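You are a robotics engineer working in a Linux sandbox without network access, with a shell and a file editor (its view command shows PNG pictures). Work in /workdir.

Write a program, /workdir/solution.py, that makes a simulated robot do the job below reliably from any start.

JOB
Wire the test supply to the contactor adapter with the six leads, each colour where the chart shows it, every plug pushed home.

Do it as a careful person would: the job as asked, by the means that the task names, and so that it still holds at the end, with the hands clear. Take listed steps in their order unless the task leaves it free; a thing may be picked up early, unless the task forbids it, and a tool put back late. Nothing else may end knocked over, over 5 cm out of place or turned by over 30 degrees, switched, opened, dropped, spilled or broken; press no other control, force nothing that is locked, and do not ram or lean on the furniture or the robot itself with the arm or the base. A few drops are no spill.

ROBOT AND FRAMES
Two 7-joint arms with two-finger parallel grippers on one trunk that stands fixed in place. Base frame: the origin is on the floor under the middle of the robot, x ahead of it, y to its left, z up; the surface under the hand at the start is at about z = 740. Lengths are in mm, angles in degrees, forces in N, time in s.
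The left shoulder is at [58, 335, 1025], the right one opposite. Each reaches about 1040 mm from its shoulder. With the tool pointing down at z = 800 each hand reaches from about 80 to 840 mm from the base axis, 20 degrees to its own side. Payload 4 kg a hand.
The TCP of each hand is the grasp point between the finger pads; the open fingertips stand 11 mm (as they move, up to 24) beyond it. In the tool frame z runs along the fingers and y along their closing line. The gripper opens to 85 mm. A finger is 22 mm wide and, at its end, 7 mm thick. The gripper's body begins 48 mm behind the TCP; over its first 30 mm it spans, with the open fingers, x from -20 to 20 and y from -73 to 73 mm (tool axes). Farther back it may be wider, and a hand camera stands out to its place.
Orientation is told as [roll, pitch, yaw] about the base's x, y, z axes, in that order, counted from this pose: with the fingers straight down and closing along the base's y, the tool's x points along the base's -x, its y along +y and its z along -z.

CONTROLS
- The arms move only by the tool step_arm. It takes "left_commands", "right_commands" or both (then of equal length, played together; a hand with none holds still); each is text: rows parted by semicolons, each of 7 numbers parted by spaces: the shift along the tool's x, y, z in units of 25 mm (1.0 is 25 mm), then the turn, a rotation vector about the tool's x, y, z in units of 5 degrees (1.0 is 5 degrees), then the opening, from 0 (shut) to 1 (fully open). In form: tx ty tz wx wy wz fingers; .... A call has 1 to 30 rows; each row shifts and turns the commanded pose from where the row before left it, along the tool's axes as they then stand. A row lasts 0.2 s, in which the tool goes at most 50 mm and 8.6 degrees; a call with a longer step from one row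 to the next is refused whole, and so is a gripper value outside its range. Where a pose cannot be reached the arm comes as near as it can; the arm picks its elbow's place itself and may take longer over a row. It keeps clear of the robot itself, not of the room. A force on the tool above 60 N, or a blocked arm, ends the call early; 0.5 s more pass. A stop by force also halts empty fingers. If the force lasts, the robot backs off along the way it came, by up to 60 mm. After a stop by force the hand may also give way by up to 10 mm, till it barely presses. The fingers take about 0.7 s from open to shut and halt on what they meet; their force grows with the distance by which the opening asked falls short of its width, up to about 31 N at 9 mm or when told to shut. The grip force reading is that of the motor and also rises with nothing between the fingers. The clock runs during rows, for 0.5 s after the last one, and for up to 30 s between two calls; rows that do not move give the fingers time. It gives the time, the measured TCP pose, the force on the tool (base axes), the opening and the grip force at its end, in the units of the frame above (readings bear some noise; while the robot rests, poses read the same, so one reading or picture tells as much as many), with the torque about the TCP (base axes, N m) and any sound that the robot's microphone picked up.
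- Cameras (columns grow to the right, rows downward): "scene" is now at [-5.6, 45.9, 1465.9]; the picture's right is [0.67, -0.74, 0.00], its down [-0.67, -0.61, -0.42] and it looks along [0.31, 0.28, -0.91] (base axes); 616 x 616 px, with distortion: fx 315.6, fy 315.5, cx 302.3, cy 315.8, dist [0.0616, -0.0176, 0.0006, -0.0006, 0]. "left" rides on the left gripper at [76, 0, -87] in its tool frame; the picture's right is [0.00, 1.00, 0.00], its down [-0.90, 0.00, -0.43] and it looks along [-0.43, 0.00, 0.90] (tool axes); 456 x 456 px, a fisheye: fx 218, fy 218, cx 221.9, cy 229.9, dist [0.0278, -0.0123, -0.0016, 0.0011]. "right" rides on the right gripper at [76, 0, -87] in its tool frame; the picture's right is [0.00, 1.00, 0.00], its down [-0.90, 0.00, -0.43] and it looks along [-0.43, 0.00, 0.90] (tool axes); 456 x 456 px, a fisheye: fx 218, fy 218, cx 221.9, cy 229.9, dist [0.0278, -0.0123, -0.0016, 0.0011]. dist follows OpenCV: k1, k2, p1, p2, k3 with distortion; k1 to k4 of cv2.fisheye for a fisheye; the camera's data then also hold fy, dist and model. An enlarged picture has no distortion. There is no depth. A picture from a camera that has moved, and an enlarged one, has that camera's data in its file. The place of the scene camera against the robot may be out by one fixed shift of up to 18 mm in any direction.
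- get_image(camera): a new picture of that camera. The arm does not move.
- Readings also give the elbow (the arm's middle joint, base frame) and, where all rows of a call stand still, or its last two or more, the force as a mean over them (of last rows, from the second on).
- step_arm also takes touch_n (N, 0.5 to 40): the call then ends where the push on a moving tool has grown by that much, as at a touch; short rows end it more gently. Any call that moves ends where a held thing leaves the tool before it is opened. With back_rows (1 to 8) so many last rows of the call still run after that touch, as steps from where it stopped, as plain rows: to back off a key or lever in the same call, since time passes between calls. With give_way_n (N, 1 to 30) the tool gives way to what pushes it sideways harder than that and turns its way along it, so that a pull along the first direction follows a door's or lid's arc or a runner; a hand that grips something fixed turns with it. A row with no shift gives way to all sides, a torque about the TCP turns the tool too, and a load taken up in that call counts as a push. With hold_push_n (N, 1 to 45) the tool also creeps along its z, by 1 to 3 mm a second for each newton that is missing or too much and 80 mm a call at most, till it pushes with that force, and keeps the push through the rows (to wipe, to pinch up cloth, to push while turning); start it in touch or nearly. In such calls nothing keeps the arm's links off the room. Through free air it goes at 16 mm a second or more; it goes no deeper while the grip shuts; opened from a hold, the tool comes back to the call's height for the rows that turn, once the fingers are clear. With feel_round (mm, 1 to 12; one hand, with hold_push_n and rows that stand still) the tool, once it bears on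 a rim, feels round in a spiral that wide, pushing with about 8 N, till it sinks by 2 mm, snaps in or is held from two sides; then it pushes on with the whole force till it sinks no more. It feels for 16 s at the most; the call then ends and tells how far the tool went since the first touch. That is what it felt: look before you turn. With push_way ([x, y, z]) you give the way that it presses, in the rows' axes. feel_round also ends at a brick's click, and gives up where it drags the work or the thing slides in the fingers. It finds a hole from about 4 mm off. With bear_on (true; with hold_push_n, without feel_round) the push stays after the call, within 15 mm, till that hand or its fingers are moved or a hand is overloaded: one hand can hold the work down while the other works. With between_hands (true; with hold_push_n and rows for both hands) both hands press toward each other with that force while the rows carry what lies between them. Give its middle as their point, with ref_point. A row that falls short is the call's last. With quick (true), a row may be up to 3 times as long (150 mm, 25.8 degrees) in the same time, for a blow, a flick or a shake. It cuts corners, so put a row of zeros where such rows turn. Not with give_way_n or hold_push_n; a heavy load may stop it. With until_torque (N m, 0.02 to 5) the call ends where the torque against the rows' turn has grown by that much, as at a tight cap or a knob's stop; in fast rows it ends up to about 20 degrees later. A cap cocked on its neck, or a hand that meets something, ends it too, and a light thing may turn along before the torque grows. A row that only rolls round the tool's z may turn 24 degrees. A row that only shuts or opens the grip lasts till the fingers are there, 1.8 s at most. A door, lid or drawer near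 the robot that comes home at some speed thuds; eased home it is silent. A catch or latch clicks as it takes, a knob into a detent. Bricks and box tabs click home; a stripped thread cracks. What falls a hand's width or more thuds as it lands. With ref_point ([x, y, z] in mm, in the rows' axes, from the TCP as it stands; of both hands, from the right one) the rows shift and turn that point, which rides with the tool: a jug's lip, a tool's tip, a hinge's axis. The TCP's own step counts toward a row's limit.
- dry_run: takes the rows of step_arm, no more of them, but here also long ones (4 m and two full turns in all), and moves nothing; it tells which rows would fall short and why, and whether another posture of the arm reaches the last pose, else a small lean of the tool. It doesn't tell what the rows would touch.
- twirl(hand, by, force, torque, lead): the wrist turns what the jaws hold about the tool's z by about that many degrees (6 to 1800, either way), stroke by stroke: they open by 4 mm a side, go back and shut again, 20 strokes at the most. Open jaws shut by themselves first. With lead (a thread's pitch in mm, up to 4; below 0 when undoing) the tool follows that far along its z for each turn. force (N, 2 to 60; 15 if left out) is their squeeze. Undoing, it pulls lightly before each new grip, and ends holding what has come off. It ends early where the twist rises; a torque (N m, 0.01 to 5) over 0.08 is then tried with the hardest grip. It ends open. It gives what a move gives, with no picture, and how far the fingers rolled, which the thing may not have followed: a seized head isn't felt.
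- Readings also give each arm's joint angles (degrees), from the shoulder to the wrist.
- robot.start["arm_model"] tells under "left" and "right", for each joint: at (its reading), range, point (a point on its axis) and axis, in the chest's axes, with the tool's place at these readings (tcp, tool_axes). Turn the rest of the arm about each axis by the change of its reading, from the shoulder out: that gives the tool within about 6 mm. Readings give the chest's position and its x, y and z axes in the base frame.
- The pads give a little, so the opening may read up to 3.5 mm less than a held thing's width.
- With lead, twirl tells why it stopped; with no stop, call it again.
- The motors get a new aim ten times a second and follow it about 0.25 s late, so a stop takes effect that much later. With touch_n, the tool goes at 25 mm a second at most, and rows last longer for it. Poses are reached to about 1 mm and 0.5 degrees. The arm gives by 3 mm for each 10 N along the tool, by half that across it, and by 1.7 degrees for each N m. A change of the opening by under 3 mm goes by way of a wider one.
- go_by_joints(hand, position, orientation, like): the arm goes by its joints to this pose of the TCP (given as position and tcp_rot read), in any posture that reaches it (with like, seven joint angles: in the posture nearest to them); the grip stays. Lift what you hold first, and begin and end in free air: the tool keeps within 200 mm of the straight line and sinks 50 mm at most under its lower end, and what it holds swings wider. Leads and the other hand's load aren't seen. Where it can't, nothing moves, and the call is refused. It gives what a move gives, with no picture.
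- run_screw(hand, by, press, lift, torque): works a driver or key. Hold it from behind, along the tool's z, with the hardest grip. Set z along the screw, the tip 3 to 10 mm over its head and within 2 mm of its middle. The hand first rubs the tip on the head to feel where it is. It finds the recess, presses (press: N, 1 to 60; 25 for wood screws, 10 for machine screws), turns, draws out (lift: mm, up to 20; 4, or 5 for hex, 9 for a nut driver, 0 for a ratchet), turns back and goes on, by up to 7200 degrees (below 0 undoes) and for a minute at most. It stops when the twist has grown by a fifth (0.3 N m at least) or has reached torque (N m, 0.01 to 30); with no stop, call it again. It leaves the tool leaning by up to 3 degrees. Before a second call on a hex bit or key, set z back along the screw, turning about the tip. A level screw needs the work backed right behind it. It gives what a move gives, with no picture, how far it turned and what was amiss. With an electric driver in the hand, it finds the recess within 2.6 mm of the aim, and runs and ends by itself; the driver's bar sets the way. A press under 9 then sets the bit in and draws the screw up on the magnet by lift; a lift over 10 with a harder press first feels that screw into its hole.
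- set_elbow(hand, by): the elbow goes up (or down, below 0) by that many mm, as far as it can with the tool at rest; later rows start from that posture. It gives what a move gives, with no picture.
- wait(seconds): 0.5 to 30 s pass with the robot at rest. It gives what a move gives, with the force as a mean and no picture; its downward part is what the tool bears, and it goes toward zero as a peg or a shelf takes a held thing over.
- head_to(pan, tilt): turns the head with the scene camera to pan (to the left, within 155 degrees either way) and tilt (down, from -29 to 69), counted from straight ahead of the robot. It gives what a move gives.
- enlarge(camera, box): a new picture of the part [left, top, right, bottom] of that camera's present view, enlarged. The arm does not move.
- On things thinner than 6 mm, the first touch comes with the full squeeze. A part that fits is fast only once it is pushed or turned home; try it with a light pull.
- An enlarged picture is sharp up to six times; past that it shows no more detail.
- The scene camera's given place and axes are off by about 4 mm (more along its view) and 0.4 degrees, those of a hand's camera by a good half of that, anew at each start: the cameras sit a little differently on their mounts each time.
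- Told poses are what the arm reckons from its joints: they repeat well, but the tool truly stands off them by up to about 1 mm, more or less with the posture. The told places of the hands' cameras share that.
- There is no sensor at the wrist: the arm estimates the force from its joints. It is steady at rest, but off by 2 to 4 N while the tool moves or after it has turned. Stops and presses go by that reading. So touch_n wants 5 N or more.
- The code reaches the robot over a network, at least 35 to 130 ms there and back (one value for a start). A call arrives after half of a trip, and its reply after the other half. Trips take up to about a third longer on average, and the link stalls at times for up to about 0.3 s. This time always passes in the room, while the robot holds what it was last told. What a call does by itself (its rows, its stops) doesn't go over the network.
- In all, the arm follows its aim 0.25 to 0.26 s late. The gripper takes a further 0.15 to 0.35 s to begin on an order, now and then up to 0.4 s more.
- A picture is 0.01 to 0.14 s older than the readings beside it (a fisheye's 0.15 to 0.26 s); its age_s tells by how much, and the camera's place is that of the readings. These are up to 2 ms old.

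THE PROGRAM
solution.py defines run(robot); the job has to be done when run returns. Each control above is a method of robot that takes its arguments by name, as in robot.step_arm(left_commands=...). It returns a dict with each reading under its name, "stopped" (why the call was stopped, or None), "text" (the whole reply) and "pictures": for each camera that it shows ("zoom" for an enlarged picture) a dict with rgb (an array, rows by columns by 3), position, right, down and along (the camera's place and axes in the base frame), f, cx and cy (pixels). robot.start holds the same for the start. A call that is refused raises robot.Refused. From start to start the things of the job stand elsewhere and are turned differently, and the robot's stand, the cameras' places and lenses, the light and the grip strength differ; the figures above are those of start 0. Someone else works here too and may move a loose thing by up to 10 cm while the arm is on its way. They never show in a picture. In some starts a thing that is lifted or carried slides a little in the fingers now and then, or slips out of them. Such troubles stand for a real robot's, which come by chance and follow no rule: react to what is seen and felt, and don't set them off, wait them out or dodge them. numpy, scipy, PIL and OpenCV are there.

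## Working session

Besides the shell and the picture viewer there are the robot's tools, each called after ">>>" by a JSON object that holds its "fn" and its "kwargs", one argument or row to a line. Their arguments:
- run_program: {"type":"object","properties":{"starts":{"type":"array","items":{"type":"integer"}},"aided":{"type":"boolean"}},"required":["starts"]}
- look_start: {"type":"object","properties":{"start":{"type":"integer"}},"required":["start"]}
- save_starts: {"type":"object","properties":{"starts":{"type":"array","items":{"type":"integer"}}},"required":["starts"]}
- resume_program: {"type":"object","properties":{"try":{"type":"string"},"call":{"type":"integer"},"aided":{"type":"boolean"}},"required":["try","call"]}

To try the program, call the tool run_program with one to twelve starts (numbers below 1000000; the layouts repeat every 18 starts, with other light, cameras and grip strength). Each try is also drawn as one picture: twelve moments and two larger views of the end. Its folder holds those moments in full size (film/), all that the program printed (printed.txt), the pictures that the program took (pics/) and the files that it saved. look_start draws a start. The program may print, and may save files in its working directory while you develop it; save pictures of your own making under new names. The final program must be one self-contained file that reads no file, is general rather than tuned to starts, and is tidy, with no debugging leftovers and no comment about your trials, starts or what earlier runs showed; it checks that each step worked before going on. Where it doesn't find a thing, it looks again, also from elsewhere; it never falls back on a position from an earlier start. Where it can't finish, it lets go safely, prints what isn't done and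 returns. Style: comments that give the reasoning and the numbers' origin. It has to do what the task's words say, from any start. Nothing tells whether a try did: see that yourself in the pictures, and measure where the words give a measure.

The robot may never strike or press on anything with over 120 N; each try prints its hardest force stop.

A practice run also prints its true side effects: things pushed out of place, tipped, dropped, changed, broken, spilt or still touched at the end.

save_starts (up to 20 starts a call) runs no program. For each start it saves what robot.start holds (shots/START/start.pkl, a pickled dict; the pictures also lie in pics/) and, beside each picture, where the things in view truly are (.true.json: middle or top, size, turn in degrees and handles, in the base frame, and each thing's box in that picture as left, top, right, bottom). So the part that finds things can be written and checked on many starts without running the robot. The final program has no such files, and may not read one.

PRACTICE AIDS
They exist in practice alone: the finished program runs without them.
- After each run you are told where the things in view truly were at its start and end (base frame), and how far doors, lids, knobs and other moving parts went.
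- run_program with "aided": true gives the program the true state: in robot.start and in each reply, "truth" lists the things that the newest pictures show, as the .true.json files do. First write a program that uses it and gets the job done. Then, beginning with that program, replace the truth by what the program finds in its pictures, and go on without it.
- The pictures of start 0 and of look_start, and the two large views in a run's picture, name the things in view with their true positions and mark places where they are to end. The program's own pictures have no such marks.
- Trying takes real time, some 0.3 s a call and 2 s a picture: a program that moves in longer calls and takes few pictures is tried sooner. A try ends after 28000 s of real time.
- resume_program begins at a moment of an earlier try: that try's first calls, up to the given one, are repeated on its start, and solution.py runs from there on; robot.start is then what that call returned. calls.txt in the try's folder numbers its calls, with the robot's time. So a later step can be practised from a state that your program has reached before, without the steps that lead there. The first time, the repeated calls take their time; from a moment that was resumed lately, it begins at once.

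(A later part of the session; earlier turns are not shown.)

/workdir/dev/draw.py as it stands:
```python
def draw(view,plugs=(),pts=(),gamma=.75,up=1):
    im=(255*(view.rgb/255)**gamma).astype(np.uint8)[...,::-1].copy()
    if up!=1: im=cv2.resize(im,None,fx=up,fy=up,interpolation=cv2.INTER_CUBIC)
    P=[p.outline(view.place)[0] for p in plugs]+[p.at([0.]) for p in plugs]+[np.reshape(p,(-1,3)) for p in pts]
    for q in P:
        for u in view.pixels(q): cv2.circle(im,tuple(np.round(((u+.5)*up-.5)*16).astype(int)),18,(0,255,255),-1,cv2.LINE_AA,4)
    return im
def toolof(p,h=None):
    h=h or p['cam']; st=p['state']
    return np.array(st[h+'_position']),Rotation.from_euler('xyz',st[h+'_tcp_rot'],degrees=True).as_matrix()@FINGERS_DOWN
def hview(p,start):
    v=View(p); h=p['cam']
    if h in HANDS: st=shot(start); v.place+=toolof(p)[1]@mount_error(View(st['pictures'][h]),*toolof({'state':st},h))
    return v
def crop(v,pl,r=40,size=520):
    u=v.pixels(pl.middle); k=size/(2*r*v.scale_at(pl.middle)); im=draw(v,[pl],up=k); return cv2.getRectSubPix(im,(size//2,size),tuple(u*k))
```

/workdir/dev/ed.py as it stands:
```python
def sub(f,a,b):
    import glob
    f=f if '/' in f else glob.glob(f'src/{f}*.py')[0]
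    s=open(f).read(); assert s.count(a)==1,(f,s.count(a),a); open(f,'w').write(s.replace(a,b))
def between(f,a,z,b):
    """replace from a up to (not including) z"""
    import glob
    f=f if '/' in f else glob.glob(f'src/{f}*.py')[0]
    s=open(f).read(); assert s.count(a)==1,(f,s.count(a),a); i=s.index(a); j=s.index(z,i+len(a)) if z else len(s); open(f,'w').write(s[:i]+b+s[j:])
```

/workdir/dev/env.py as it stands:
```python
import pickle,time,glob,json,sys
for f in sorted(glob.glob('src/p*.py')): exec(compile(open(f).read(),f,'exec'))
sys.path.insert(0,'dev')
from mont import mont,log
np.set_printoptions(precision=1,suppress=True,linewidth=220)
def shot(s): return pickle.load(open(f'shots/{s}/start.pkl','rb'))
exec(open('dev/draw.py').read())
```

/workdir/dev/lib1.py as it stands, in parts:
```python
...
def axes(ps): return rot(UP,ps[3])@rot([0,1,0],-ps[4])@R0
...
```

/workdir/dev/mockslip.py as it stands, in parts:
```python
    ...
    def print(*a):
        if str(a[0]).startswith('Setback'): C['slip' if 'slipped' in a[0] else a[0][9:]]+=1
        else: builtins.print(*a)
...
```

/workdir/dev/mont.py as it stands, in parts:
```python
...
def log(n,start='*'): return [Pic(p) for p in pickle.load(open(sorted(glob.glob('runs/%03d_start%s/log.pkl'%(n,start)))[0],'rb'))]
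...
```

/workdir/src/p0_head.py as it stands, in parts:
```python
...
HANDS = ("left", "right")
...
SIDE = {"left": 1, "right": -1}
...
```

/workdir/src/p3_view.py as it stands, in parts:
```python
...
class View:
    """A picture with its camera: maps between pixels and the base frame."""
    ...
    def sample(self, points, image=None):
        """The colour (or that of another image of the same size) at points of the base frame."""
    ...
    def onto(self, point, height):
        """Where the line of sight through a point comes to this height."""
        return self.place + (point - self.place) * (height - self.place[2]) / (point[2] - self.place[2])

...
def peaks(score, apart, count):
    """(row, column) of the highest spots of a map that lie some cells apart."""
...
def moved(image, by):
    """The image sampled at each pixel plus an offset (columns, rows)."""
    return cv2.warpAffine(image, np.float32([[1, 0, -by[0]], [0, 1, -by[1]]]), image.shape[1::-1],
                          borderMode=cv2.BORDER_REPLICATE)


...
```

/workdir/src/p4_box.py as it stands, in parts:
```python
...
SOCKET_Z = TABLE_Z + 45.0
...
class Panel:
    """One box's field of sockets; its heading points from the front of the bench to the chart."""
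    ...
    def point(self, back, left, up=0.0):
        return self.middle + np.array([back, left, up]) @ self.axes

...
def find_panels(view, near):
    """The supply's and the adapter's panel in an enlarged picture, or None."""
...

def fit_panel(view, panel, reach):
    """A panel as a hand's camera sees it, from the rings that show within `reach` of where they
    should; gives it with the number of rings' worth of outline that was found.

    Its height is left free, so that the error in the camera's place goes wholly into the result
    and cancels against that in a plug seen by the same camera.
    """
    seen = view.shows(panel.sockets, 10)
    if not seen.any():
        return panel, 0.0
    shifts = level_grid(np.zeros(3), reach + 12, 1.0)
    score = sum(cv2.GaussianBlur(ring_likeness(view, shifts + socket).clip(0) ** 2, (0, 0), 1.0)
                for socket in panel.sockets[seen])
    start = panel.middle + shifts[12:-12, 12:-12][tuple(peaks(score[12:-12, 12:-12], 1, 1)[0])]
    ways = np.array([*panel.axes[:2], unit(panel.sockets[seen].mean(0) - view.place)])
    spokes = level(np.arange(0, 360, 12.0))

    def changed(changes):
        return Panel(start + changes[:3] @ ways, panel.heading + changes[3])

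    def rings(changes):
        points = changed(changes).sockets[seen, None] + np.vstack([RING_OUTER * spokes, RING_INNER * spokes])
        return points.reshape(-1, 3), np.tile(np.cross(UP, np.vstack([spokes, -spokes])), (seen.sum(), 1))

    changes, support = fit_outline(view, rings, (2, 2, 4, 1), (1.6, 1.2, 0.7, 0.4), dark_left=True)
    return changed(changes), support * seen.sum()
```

View /workdir/tmp/a.png

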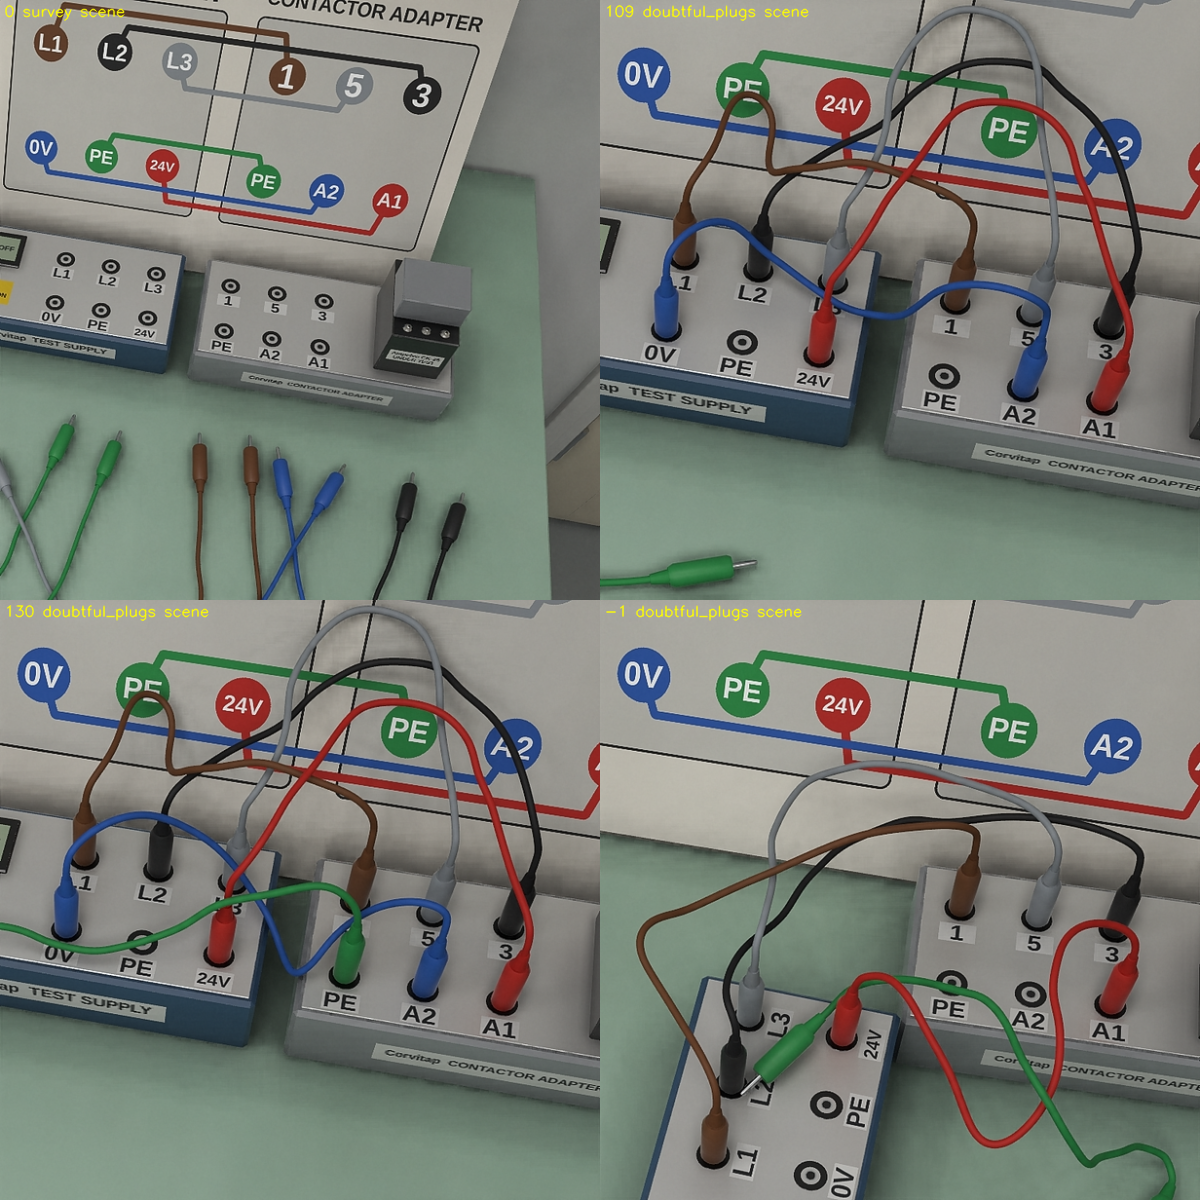

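```bash
cd /workdir && cat > tmp/e.py <<'E'
exec(open('dev/ed.py').read())
sub('p4','''def fit_panel(view, panel, reach):''','''def follow_panel(before, after, panel, side):
    """Where a panel of one picture stands in a later one, or None if it has not moved.  It goes by the
    look of the box's whole top, whose middle lies 43 mm to that side."""
    def top(view, place, margin):
        back, left = np.mgrid[-56 - margin:57 + margin:2, -116 - margin:117 + margin:2][..., None]
        return view.sample(place.middle + back * place.axes[0] + (left + 43 * side) * place.axes[1], view.smooth)

    look, fits = top(before, panel, 0), []
    for twist in range(-60, 61, 2):
        turned = Panel(panel.middle, panel.heading + twist)
        fit = cv2.matchTemplate(top(after, turned, 120), look, cv2.TM_CCOEFF_NORMED)
        fits.append((fit.max(), Panel(turned.point(*(2 * np.array(peaks(fit, 1, 1)[0]) - 120)), turned.heading)))
    fit, found = max(fits, key=lambda option: option[0])
    unmoved = cv2.matchTemplate(top(after, panel, 0), look, cv2.TM_CCOEFF_NORMED)[0, 0]
    return found if fit > max(0.5, unmoved + 0.04) else None


def fit_panel(view, panel, reach):''')
E
python3 tmp/e.py; cat > dev/a23.py <<'E'
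exec(open('dev/env.py').read())
for n,s in eval(sys.argv[1]):
    L=log(n,s)
    v=View([p for p in L if p['tag']=='survey'][0])
    near=v.onto(v.place+v.axes@[*((np.array(v.rgb.shape[:2])/2-v.centre)/v.focal),1],SOCKET_Z)
    P=dict(zip(HANDS,find_panels(v,near)))
    D=[View(p) for p in L if p['tag']=='doubtful_plugs']
    for a,b in list(zip([v]+D,D)):
        t=time.time(); R=[follow_panel(a,b,P[h],SIDE[h]) for h in HANDS]; print(n,s,[r and (r.middle-P[h].middle,r.heading-P[h].heading) for r,h in zip(R,HANDS)],round(time.time()-t,1))
E
python3 dev/a23.py "[(25,14),(26,19),(26,34)]"; python3 - <<'E'
import glob,re,numpy as np
R=[]
for f in glob.glob('/workdir/runs/02[2-6]*/trace.txt'):
    L=open(f).read().split('\n'); last=None
    for l in L:
        m=re.search(r'fit_panel.*rings ([\d.]+)',l)
        if m: last=float(m[1])
        if 'nudge<press' in l and last is not None: R.append(last); last=None
print(len(R),np.sort(R)[:25])
E
```

```text
25 14 [None, None] 0.9
25 14 [None, None] 0.9
25 14 [None, None] 0.9
26 19 [None, None] 0.8
26 34 [None, None] 0.8
26 34 [None, None] 0.8
26 34 [None, (array([-1.8, -4.1,  0. ]), np.float64(2.0))] 0.8
104 [0.2 0.2 0.3 1.4 1.4 1.4 1.4 1.4 1.4 1.4 1.4 1.5 1.5 1.5 1.5 1.5 1.5 1.5
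 1.5 1.5 1.5 1.5 1.5 1.5 1.5]
```

```bash
cd /workdir && wc -l src/*.py && cat src/p0_head.py src/p1_arm.py src/p2_body.py
```

```text
   60 src/p0_head.py
  223 src/p1_arm.py
  302 src/p2_body.py
  163 src/p3_view.py
  173 src/p4_box.py
  251 src/p5_plug.py
  107 src/p6_plan.py
  563 src/p7_job.py
   10 src/p8_run.py
 1852 total
"""Wire the test supply to the contactor adapter with six banana leads.

The plugs lie flat and the sockets face up, so each lead is handled like this:
one hand lifts it by a plug until the other plug hangs pin down, the second hand
takes that plug out of the air, the hands swap heights and the first hand takes
its own plug anew in the same way.  Both plugs are then upright and in hand, and
each is steered into its socket with that hand's camera and pushed home.

Lengths are in mm, angles in degrees and forces in N unless a name says otherwise.
"""
import functools
import itertools

import cv2
import numpy as np
from scipy import ndimage, optimize
from scipy.spatial.transform import Rotation

HANDS = ("left", "right")
OTHER = {"left": "right", "right": "left"}
SIDE = {"left": 1, "right": -1}
UP = np.array([0.0, 0.0, 1.0])
TABLE_Z = 740.0


class Trouble(Exception):
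    """A step did not work; the message says which."""


class NoWay(Trouble):
    """A move was not begun, since the arm has no free way to its goal."""


def unit(v):
    v = np.asarray(v, float)
    return v / np.linalg.norm(v, axis=-1, keepdims=True)


def level(heading):
    """The level unit vector with this heading."""
    a = np.radians(heading)
    return np.stack([np.cos(a), np.sin(a), np.zeros_like(a)], -1)


def heading_of(v):
    return np.degrees(np.arctan2(v[1], v[0]))


def wrapped(angle):
    return (angle + 180.0) % 360.0 - 180.0


def turn(axis, radians):
    """Rotation matrices about one axis, for one angle or an array of them."""
    x, y, z = axis
    k = np.array([[0, -z, y], [z, 0, -x], [-y, x, 0]], float)
    a = np.asarray(radians, float)[..., None, None]
    return np.eye(3) + np.sin(a) * k + (1 - np.cos(a)) * (k @ k)


# --------------------------------------------------------------------------- hand and arm

# A hand's pose is [x, y, z, heading, tilt]: the place of GRIP, the way that the side
# without the camera faces, and how far the fingers lean that way from straight down.
# The closing line is always level.
FINGERS_DOWN = np.diag([-1.0, 1.0, -1.0])
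GRIP = np.array([0.0, 0.0, 14.0])   # tool frame: 10 mm short of the nearly shut fingertips
PAD_END, PAD_HALF = 24.0, 11.0      # fingertip beyond the TCP, and half a finger's width
FULL_OPEN = 85.0
AJAR = 23.0                         # 5 mm clear of a plug on each side, and still slim
STRAIN_LIMIT = 8.0                  # in the units of Arm.strain: a joint about 4 degrees from its stop


def pose(place, heading, tilt):
    return np.array([*place, heading, tilt], float)


def shifted(hand_pose, by):
    return hand_pose + np.array([*by, 0.0, 0.0])


def tool_axes(hand_pose):
    heading, tilt = np.radians(hand_pose[..., 3]), np.radians(hand_pose[..., 4])
    return turn(UP, heading) @ turn((0, 1, 0), -tilt) @ FINGERS_DOWN


def tcp_of(hand_pose):
    return hand_pose[..., :3] - tool_axes(hand_pose) @ GRIP


def _hand_balls():
    """Balls (x, y, z, radius; tool frame) that fill the hand at 22 mm opening, from its outline."""
    balls = []
    for side in (-1, 1):
        for x in (-7, 7):
            balls += [(x, side * 14, z, 4) for z in (20, 12)]                      # fingertip
            balls += [(x * 0.6, side * 17, z, 7) for z in (6, -6)]                 # finger
            balls += [(x, side * y, z, 7)                                          # outer link
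                      for y, z in zip(np.linspace(37, 59, 6), np.linspace(-20, -64, 6))]
            balls += [(x * 1.6, side * 19, z, 9) for z in (-20, -36, -52)]         # inner link
        balls += [(0, side * 45, -75, 20), (0, side * 20, -70, 22),                # palm
                  (55, side * 25, -145, 24), (-47, side * 8, -96, 16)]             # wrist bulge, back box
    balls += [(80, 0, -100, 21), (52, 0, -115, 12), (-47, 0, -114, 18)]            # camera, its stalk
    balls += [(0, 0, z, 42) for z in range(-120, -300, -35)]
    return np.array(balls, float)


HAND_BALLS = _hand_balls()


def hand_balls(tcp, axes):
    """The hand's balls in the base frame, for one tool pose or an array of them."""
    centres = tcp[..., None, :] + HAND_BALLS[:, :3] @ np.swapaxes(axes, -1, -2)
    return np.concatenate([centres, np.broadcast_to(HAND_BALLS[:, 3:], (*centres.shape[:-1], 1))], -1)


def gap_between(a, b):
    """The smallest gap between two sets of balls."""
    apart = np.sqrt(sum((a[..., :, None, k] - b[..., None, :, k]) ** 2 for k in range(3)))
    return (apart - a[..., :, None, 3] - b[..., None, :, 3]).min((-1, -2))


def rod(a, b, radius, count):
    """Balls along a link."""
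    centres = a[..., None, :] + (b - a)[..., None, :] * np.linspace(0, 1, count)[:, None]
    return np.concatenate([centres, np.full((*centres.shape[:-1], 1), float(radius))], -1)


class Arm:
    """Kinematics of one arm (joint angles in radians), to foresee joint limits and clearances."""

    def __init__(self, model, chest):
        self.at = np.radians(model["at"])
        self.low, self.high = np.radians(model["range"]).T
        self.points = np.array(model["point"]) + chest
        self.axes = unit(model["axis"])
        self.tcp = np.array(model["tcp"]) + chest
        self.tool = Rotation.from_matrix(np.array(model["tool_axes"]).T).as_matrix()
        # With all joints at zero the arm stands straight up and its axes alternate z, y, z, ...
        tcp, tool, points, axes = (v[0] for v in self.forward(np.zeros((1, 7))))
        self.sense = np.sign(axes[np.arange(7), [2, 1, 2, 1, 2, 1, 2]])
        self.shoulder, self.tool_at_zero = points[1], tool
        self.upper, self.fore, self.hand = np.diff([points[1, 2], points[3, 2], points[5, 2], tcp[2]])
        # The mast with the head stands midway between the shoulders.
        self.mast = np.vstack([rod(chest - 290 * UP, chest + 400 * UP, 40, 18), [*(chest + 470 * UP), 90]])

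    def forward(self, q):
        """TCP, tool axes, and each joint's point and axis, for rows of joint angles."""
        spin = np.broadcast_to(np.eye(3), (len(q), 3, 3))
        shift = np.zeros((len(q), 3))
        points, axes = [], []
        for j in range(7):
            points.append(spin @ self.points[j] + shift)
            axes.append(spin @ self.axes[j])
            spin = spin @ turn(self.axes[j], q[:, j] - self.at[j])
            shift = points[-1] - spin @ self.points[j]
        return spin @ self.tcp + shift, spin @ self.tool, np.stack(points, 1), np.stack(axes, 1)

    def jacobian(self, tcp, _, points, axes):
        """For each joint, how it shifts (in hand lengths) and turns the tool."""
        return np.concatenate([np.cross(axes, tcp[:, None] - points) / self.hand, axes], 2)

    def follow(self, q, hand_pose, rounds=3):
        """Bring postures to a nearby pose with the least joint motion, as the robot does in rows.

        Gives the new postures and how far (about mm) each falls short.
        """
        place, axes_wanted, free = tcp_of(hand_pose), tool_axes(hand_pose), np.ones(q.shape)
        for done in range(rounds + 1):
            tcp, tool, points, axes = self.forward(q)
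            error = np.hstack([(place - tcp) / self.hand,
                               Rotation.from_matrix(axes_wanted @ tool.transpose(0, 2, 1)).as_rotvec()])
            if done == rounds:
                return q, np.linalg.norm(error, axis=1) * self.hand
            jac = self.jacobian(tcp, tool, points, axes) * free[..., None]   # a joint at its stop drops out
            step = jac @ np.linalg.solve(jac.transpose(0, 2, 1) @ jac + 1e-3 * np.eye(6), error[..., None])
            q = np.clip(q + step[..., 0], self.low, self.high)
            free = (q > self.low) & (q < self.high)

    def postures(self, hand_pose):
        """Postures within the joint limits for a pose: the elbow swung to either side, shoulder
        and wrist bent forward.  Small link offsets are left out (a few degrees)."""
        tool = tool_axes(hand_pose)
        reach = tcp_of(hand_pose) - self.hand * tool[:, 2] - self.shoulder
        far = np.linalg.norm(reach)
        bend = (far ** 2 - self.upper ** 2 - self.fore ** 2) / (2 * self.upper * self.fore)
        if abs(bend) >= 1:
            return np.zeros((0, 7))
        along = reach / far
        aside = unit(np.cross(UP, along))
        swing = np.radians(np.arange(-60, 61, 10.0))[:, None]
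        foot = (far ** 2 + self.upper ** 2 - self.fore ** 2) / (2 * far)
        elbow = foot * along + np.sqrt(self.upper ** 2 - foot ** 2) * (
            np.cos(swing) * np.cross(along, aside) + np.sin(swing) * aside)
        a = np.zeros((len(elbow), 7))
        a[:, 0], a[:, 1] = np.arctan2(elbow[:, 1], elbow[:, 0]), np.arccos(elbow[:, 2] / self.upper)
        frame = turn(UP, a[:, 0]) @ turn((0, 1, 0), a[:, 1])
        fore = np.einsum("nij,ni->nj", frame, reach - elbow)
        a[:, 2], a[:, 3] = np.arctan2(fore[:, 1], fore[:, 0]), np.arccos(bend)
        frame = frame @ turn(UP, a[:, 2]) @ turn((0, 1, 0), a[:, 3])
        m = frame.transpose(0, 2, 1) @ tool @ self.tool_at_zero.T
        a[:, 4], a[:, 5] = np.arctan2(m[:, 1, 2], m[:, 0, 2]), np.arccos(np.clip(m[:, 2, 2], -1, 1))
        a[:, 6] = np.arctan2(m[:, 2, 1], -m[:, 2, 0])
        q = np.radians(wrapped(np.degrees(a * self.sense)))
        return q[((q > self.low) & (q < self.high)).all(1)]

    def easy_postures(self, hand_pose, roll=0):
        """The postures within STRAIN_LIMIT; with roll = 1 or -1, those with the hand rolled that way."""
        q = self.postures(hand_pose)
        return q[(self.strain(q) < STRAIN_LIMIT) & (self.roll(q) * roll >= 0)]

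    @staticmethod
    def roll(q):
        """How far the hand is rolled against the upper arm."""
        return q[..., 4] + q[..., 6]

    def elbow_swings(self, q, hand_pose):
        """The postures met by swinging the elbow either way with the hand at rest: (steps, 2, joints)."""
        q, ways, chain = np.vstack([q, q]), None, []
        for _ in range(22):
            q, _ = self.follow(q, hand_pose)
            chain.append(q)
            idle = np.linalg.svd(self.jacobian(*self.forward(q)))[0][..., -1]
            ways = idle * ([[1], [-1]] if ways is None else np.sign(np.sum(idle * ways, 1))[:, None])
            q = np.clip(q + 0.14 * ways, self.low, self.high)
        return np.array(chain)

    def easiest(self, hand_pose, roll=0):
        """The mean strain of the three easiest postures for a pose, since the elbow drifts and
        needs leeway, and the arm's balls in the easiest."""
        q = self.easy_postures(hand_pose, roll)
        if len(q) < 3:
            return 50.0, hand_balls(tcp_of(hand_pose), tool_axes(hand_pose))
        strain = self.strain(q)
        return np.sort(strain)[:3].mean(), self.balls(q[[strain.argmin()]])[0]

    def balls(self, q):
        """Balls that fill the whole arm; its links are about 92 mm thick."""
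        tcp, tool, points, _ = self.forward(q)
        return np.concatenate([rod(points[:, 1] - 280 * UP, points[:, 1], 52, 6),
                               rod(points[:, 1], points[:, 3], 58, 9),
                               rod(points[:, 3], points[:, 5], 52, 8), hand_balls(tcp, tool)], 1)

    def strain(self, q):
        """How awkward postures are: under 1 is easy, over STRAIN_LIMIT the arm may fall short."""
        _, _, points, _ = self.forward(q)
        degrees = np.degrees(q)
        spare = np.degrees(np.minimum(q - self.low, self.high - q))
        links = np.concatenate([rod(points[:, 1], points[:, 3], 58, 6),
                                rod(points[:, 3], points[:, 5], 52, 6)], 1)

        def near(value, wanted):
            return np.maximum(0, 1 - value / wanted) ** 2

        along = unit(points[:, 5] - points[:, 1])
        elbow = points[:, 3] - points[:, 1]
        elbow_aside = np.sum(unit(elbow - along * np.sum(elbow * along, 1)[:, None])
                             * unit(np.cross(UP, along)), 1)
        return (near(spare, np.array([25, 20, 25, 11, 25, 16, 25])) @ [12, 12, 12, 12, 12, 12, 1.5]
                + 12 * near(degrees[:, 3], 45)                       # elbow stretched
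                + 4 * near(degrees[:, 5], 30)                        # wrist straight or bent back
                + 1.5 * near(degrees[:, 1], 10)                      # shoulder likewise
                + 12 * near(gap_between(links, self.mast), 70)
                + 0.8 * elbow_aside ** 2)

    def stray(self, start, end):
        """How far the tool leaves the straight line when the joints go evenly between two postures."""
        way = self.forward(np.linspace(start, end, 20))[0]
        return np.linalg.norm(way - np.linspace(way[0], way[-1], 20), axis=1).max()

    def track(self, q, path):
        """Follow a path of poses from each posture; gives for each step the postures and the worst
        strain so far."""
        trail, strains = [], []
        for hand_pose in path:
            before = q
            q, short = self.follow(q, hand_pose)
            whip = np.degrees(np.abs(q - before).max(1))     # a joint races near a singular posture
            strains.append(self.strain(q) + 4 * short + (np.maximum(0, whip - 14) / 9) ** 2)
            trail.append(q)
        return np.array(trail), np.maximum.accumulate(strains)


# --------------------------------------------------------------------------- moving and looking

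STRAY = 150.0        # how far off the straight line a move by joints may go; the robot refuses over 200
# A plug's body is 13 mm thick and may read 3.5 mm less; its sleeve and cable are under 8 mm.
PLUG_WIDTHS = (9.0, 15.5)


def change_between(a, b):
    change = b - a
    change[..., 3] = wrapped(change[..., 3])
    return change


def path_through(poses):
    """Straight moves through poses (of one hand or both), in steps of at most 30 mm and 6 degrees."""
    path = [poses[0]]
    for goal in poses[1:]:
        change = change_between(path[-1], goal)
        count = int(np.ceil(max(np.linalg.norm(change[..., :3], axis=-1).max() / 30,
                                np.linalg.norm(change[..., 3:], axis=-1).max() / 6, 1)))
        path += list(np.linspace(path[-1], path[-1] + change, count + 1)[1:])


def crowding(gaps):
    """The cost of coming nearer to the robot's other parts than at first; 8 mm of gap is the limit."""
    cost = 12 * np.maximum(0, 1 - gaps / 45) ** 2
    return cost.max(0) - cost[0]


class Body:
    """The robot: keeps its last readings, the pose that each hand was told to take, and what it holds."""

    def __init__(self, robot):
        self.robot, self.reading = robot, robot.start
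        chest = np.array(robot.start["chest position"])
        self.arms = {hand: Arm(robot.start["arm_model"][hand], chest) for hand in HANDS}
        self.opening = {hand: min(FULL_OPEN, self.width(hand)) for hand in HANDS}
        self.holds = {}          # hand: how it holds a plug
        self.sounds = []
        self.room_gap = lambda hand, balls: (balls[..., 2] - balls[..., 3] - TABLE_Z).min(-1)
        self.aim, self.told, self.lenses, self.mounts, self.mount_errors = {}, {}, {}, {}, {}
        for camera in ("scene", *HANDS):
            picture = robot.start["pictures"].get(camera) or robot.get_image(camera=camera)["pictures"][camera]
            self.lenses[camera] = View(picture)
        for hand in HANDS:
            self.count_from_here(hand)
            lens, (tcp, axes) = self.lenses[hand], self.tool(hand)
            self.mounts[hand] = ((lens.place - tcp) @ axes, axes.T @ lens.axes)
            self.mount_errors[hand] = mount_error(lens, tcp, axes)

    # Readings

    def tool(self, hand):
        spin = Rotation.from_euler("xyz", self.reading[hand + "_tcp_rot"], degrees=True)
        return np.array(self.reading[hand + "_position"]), spin.as_matrix() @ FINGERS_DOWN

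    def pose(self, hand):
        tcp, axes = self.tool(hand)
        heading = heading_of(axes[:, 1]) - 90
        return pose(tcp + axes @ GRIP, heading, np.degrees(np.arctan2(axes[:, 2] @ level(heading), -axes[2, 2])))

    def joints(self, hand):
        return np.radians([self.reading[hand + "_joint angles"]])

    def width(self, hand):
        return self.reading[hand + "_gripper_width"]

    def has_plug(self, hand):
        return PLUG_WIDTHS[0] < self.width(hand) < PLUG_WIDTHS[1]

    def note(self, reading):
        self.reading = reading
        self.sounds += [line for line in reading["text"].split("\n") if line.startswith("heard")]

    def count_from_here(self, hand):
        self.aim[hand], self.told[hand] = self.pose(hand), self.tool(hand)

    def check_holds(self):
        lost = [hand for hand in self.holds if not self.has_plug(hand)]
        for hand in lost:
            self.let_go(hand)
        if lost:
            raise Trouble(f"the plug slipped out of the {lost[0]} hand")

    # Moves

    def play(self, rows, **options):
        """Send rows of [shift in mm, turn in degrees] with each hand's present opening."""
        commands = {hand + "_commands": ";".join(
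            " ".join(f"{v:.5f}" for v in (*row[:3] / 25, *row[3:] / 5, self.opening[hand] / FULL_OPEN))
            for row in rows[hand]) for hand in rows}
        try:
            self.note(self.robot.step_arm(**commands, **options))
        except self.robot.Refused as refusal:
            for hand in rows:
                self.count_from_here(hand)
            raise NoWay(f"a move was refused: {refusal}") from None

    def set_fingers(self, hand, opening):
        self.opening[hand] = opening
        self.play({hand: np.zeros((1, 6))})

    def grip(self, hand, how):
        self.set_fingers(hand, 0)
        if not self.has_plug(hand):
            width = self.width(hand)
            self.let_go(hand)
            raise Trouble(f"the {hand} hand shut to {width} mm instead of on a plug")
        self.holds[hand] = how

    def let_go(self, hand, opening=AJAR):
        self.holds.pop(hand, None)
        self.set_fingers(hand, opening)

    def glide(self, goals, seconds=0.2, ease=0.0, rest=0, **options):
        """Move one or both hands straight to their goals; tells whether nothing stopped the move.

        With ease = 1 the speed rises and falls as one smooth wave, which hardly sets a hanging
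        plug swinging once the move lasts two of its periods (1.1 s each).
        """
        changes = {hand: change_between(self.aim[hand], goal) for hand, goal in goals.items()}
        # A row may go 50 mm and turn 8.6 degrees; the first also makes up for any error in the told pose.
        least = max(max(np.linalg.norm(c[:3]) / 45, np.linalg.norm(c[3:]) / 7.8) for c in changes.values())
        count = int(max(1, np.ceil(least * (1 + ease)), round(seconds / 0.2)))
        if count + rest > 30:                                        # too long for one call
            halfway = {hand: self.aim[hand] + change / 2 for hand, change in changes.items()}
            return (self.glide(halfway, seconds / 2, ease, **options)
                    and self.glide(goals, seconds / 2, ease, rest, **options))
        share = np.linspace(0, 1, count + 1)
        share -= ease * np.sin(2 * np.pi * share) / (2 * np.pi)
        rows = {}
        for hand, change in changes.items():
            way = self.aim[hand] + change * share[:, None]
            places, axes = tcp_of(way), tool_axes(way)
            places[0], axes[0] = self.told[hand]
            shifts = np.einsum("nij,ni->nj", axes[:-1], np.diff(places, axis=0))
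            turns = Rotation.from_matrix(axes[:-1].transpose(0, 2, 1) @ axes[1:]).as_rotvec(degrees=True)
            rows[hand] = np.vstack([np.hstack([shifts, turns]), np.zeros((rest, 6))])
            self.aim[hand], self.told[hand] = way[-1], (places[-1], axes[-1])
        self.play(rows, **options)
        stopped, short = self.reading["stopped"], "as far as the arm can" in self.reading["text"]
        if stopped or short:
            for hand in goals:
                self.count_from_here(hand)
        self.check_holds()
        if stopped and "touch_n" not in options:
            raise Trouble(f"a move was {stopped}")
        if short and not stopped and any(np.abs(change_between(self.aim[h], goals[h])).max() > 4 for h in goals):
            raise Trouble("an arm fell short of its goal")
        return not stopped

    def nudge(self, hand, by, seconds=0.2, **options):
        return self.glide({hand: shifted(self.aim[hand], by)}, seconds, **options)

    def cost_of(self, moves, **postures):
        """Rehearse straight moves, each {hand: goal}: the worst strain plus the cost of coming near
        anything.  It starts from the present postures, or from each of those given for one hand."""
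        poses = [np.array([self.aim[hand] for hand in HANDS])]
        for goals in moves:
            poses.append(np.array([goals.get(hand, last) for hand, last in zip(HANDS, poses[-1])]))
        paths, cost, balls = path_through(poses), 0.0, {}
        for k, (hand, arm) in enumerate(self.arms.items()):
            q = postures.get(hand, self.joints(hand))
            balls[hand] = arm.balls(q)
            if any(hand in goals for goals in moves):
                trail, strain = arm.track(q, paths[:, k])
                balls[hand] = arm.balls(trail.reshape(-1, 7)).reshape(*trail.shape[:2], -1, 4)
                inherited = max(0, arm.strain(self.joints(hand))[0] - STRAIN_LIMIT / 2)     # no bar to moving on
                cost = cost + strain[-1] - inherited + self.cost_of_nearness(hand, balls[hand], arm.mast)
        return np.squeeze(cost + crowding(gap_between(*balls.values())))

    def cost_of_nearness(self, hand, balls, others):
        room = self.room_gap(hand, balls[..., 6:, :])         # the first six are the shoulder's fixed post
        wanted = np.minimum(room[0], room[-1].clip(2, 20))    # a move may begin or end close to the work
        return crowding(gap_between(balls, others)) + np.maximum(0, wanted - room.min(0)) / 2

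    def others(self, hand):
        """Balls that fill the rest of the robot."""
        return np.vstack([self.arms[OTHER[hand]].balls(self.joints(OTHER[hand]))[0], self.arms[hand].mast])

    def ways_to(self, hand, goal, then=(), roll=0, stray=STRAY):
        """Ways to a goal, the best first: (cost, posture there, straight moves or None for "by joints").

        The posture has to be easy for the straight moves `then`, and must be reached without coming
        near anything or going more than `stray` off the straight line.
        """
        arm, here, now, others = self.arms[hand], self.aim[hand], self.joints(hand), self.others(hand)
        halfway = here + change_between(here, goal) / 2
        # The hand may turn either way round.  That is easiest upright and within 590 mm of the shoulder.
        out = (halfway[:3] - arm.shoulder) * [1, 1, 0]
        easy = shifted(halfway, -max(0, np.linalg.norm(out) - 590) * unit(out)) * [1, 1, 1, 1, 0]
        about = np.array([0, 0, 0, 180, 0])
        routes = [[goal], [easy, goal], [easy + about, goal], [halfway + about, goal]]
        q = np.vstack([arm.track(now, path_through([here, *route]))[0][-1] for route in routes]
                      + [arm.easy_postures(goal, roll)])
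        routes += [None] * (len(q) - len(routes))
        q, _ = arm.follow(q, goal, 6)
        trail, strain = arm.track(q, path_through([goal, *then]))
        cost = strain[-1] + STRAIN_LIMIT * (arm.roll(q) * roll < 0)
        effort = (3 if hand in self.holds else 1) + 0.3 * np.abs(q - now).max(1)
        effort[:4] = 0, 0.3, 1.2, 1.2
        left, checked = set(range(len(q))), set()
        while left:          # clearances take long to reckon, so only those of the best so far are
            i = min(left, key=lambda k: cost[k] + effort[k] + 100 * (cost[k] >= STRAIN_LIMIT))
            if i in checked:
                left.remove(i)
                yield cost[i], q[i], routes[i]
                continue
            checked.add(i)
            if routes[i]:
                cost[i] = max(cost[i], self.cost_of([{hand: p} for p in routes[i]]))
            else:
                cost[i] += (self.cost_of_nearness(hand, arm.balls(np.linspace(now[0], q[i], 24)), others)
                            + max(0, arm.stray(now[0], q[i]) - stray) / 5)
            cost[i] += crowding(gap_between(arm.balls(trail[:, i]), others))

    def by_joints(self, hand, goal, q):
        """Tells whether the robot took the move on.  A wide arc is cut into four."""
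        arm, now = self.arms[hand], self.joints(hand)[0]
        way = np.linspace(now, q, 5 if arm.stray(now, q) > STRAY else 2)[1:]
        places, axes = arm.forward(way)[:2]
        places[-1], axes[-1] = tcp_of(goal), tool_axes(goal)
        for place, tool, posture in zip(places, axes, way):
            orientation = Rotation.from_matrix(tool @ FINGERS_DOWN).as_euler("xyz", degrees=True)
            try:
                self.note(self.robot.go_by_joints(hand=hand, position=place.tolist(), orientation=orientation.tolist(),
                                                  like=np.degrees(posture).tolist()))
            except self.robot.Refused:
                return False
            self.count_from_here(hand)
            self.check_holds()
            if np.linalg.norm(self.tool(hand)[0] - place) > 5 or np.abs(self.tool(hand)[1] - tool).max() > 0.07:
                raise Trouble(f"the {hand} arm stopped on its way")
        self.aim[hand], self.told[hand] = goal, (places[-1], axes[-1])
        return True

    def reach(self, hand, goal, then=(), roll=0, stray=STRAY):
        """Go to a pose, straight or by joints, in a posture that suits the moves to follow."""
        start = self.reading
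        for cost, q, route in self.ways_to(hand, goal, then, roll, stray):
            if cost >= STRAIN_LIMIT or self.reading is not start:        # half a move makes the other ways stale
                break
            if all(self.glide({hand: p}, ease=0.3) for p in route) if route else self.by_joints(hand, goal, q):
                return
        raise NoWay(f"the {hand} arm has no free way to its goal")

    def swing_elbow(self, hand, moves):
        """With the hand at rest, put the elbow where straight moves are easiest, above all the first."""
        arm, here = self.arms[hand], self.aim[hand]
        chain = arm.elbow_swings(self.joints(hand), here)
        q = chain.reshape(-1, 7)
        gaps = gap_between(arm.balls(q), self.others(hand))
        on_the_way = (arm.strain(q) + np.maximum(0, min(45, gaps[0]) - gaps) / 4).reshape(-1, 2)
        whole = self.cost_of(moves, **{hand: q})
        after = (self.cost_of(moves[:1], **{hand: q}) + np.minimum(whole - whole.min(), 2 * STRAIN_LIMIT)) / 2
        cost = np.maximum.accumulate(on_the_way) / 2 + after.reshape(-1, 2) + 0.1 * np.arange(len(chain))[:, None]
        steps, way = np.unravel_index(cost.argmin(), cost.shape)
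        if cost.min() < cost[0, 0] - 1:
            for step in [*range(5, steps - 1, 5), steps]:      # in short moves the hand stays within 10 mm
                self.by_joints(hand, here, chain[step, way])

    def prepare(self, *moves):
        """Make ready for straight moves, each {hand: goal}."""
        if self.cost_of(moves) > STRAIN_LIMIT / 2:
            for hand in moves[0]:
                self.swing_elbow(hand, moves)
            if self.cost_of(moves[:1]) > 2 * STRAIN_LIMIT:
                raise NoWay("the arms have no free way to their goals")

    # Pictures

    def lens(self, camera):
        """The camera's whole view where it now stands (its picture is an old one)."""
        lens = self.lenses[camera]
        if camera in HANDS:
            (tcp, axes), (place, spin) = self.tool(camera), self.mounts[camera]
            lens.place, lens.axes = tcp + axes @ place, axes @ spin
        return lens

    def look_toward(self, pan):
        """Turn the head and take a wide picture."""
        self.note(self.robot.head_to(pan=float(pan), tilt=58.0))
        self.lenses["scene"] = View(self.robot.get_image(camera="scene")["pictures"]["scene"])
        return self.lenses["scene"]

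    def zoom(self, camera, point, reach):
        """An enlarged picture of what lies within `reach` of a point."""
        lens = self.lens(camera)
        ray = unit(point - lens.place)
        side = unit(np.cross(lens.axes[:, 1], ray))
        rim = lens.pixels(point + reach * np.array([side, -side, np.cross(ray, side), -np.cross(ray, side)]))
        size = lens.rgb.shape[0]
        half = np.clip(np.ptp(rim, axis=0).max() / 2, 0.08 * size, 0.35 * size)
        middle = np.clip((rim.min(0) + rim.max(0)) / 2, half, size - half)
        box = np.round([*(middle - half), *(middle + half)]).astype(int).tolist()
        view = View(self.robot.enlarge(camera=camera, box=box)["pictures"]["zoom"])
        if camera in HANDS:
            view.place += self.tool(camera)[1] @ self.mount_errors[camera]
        return view
```

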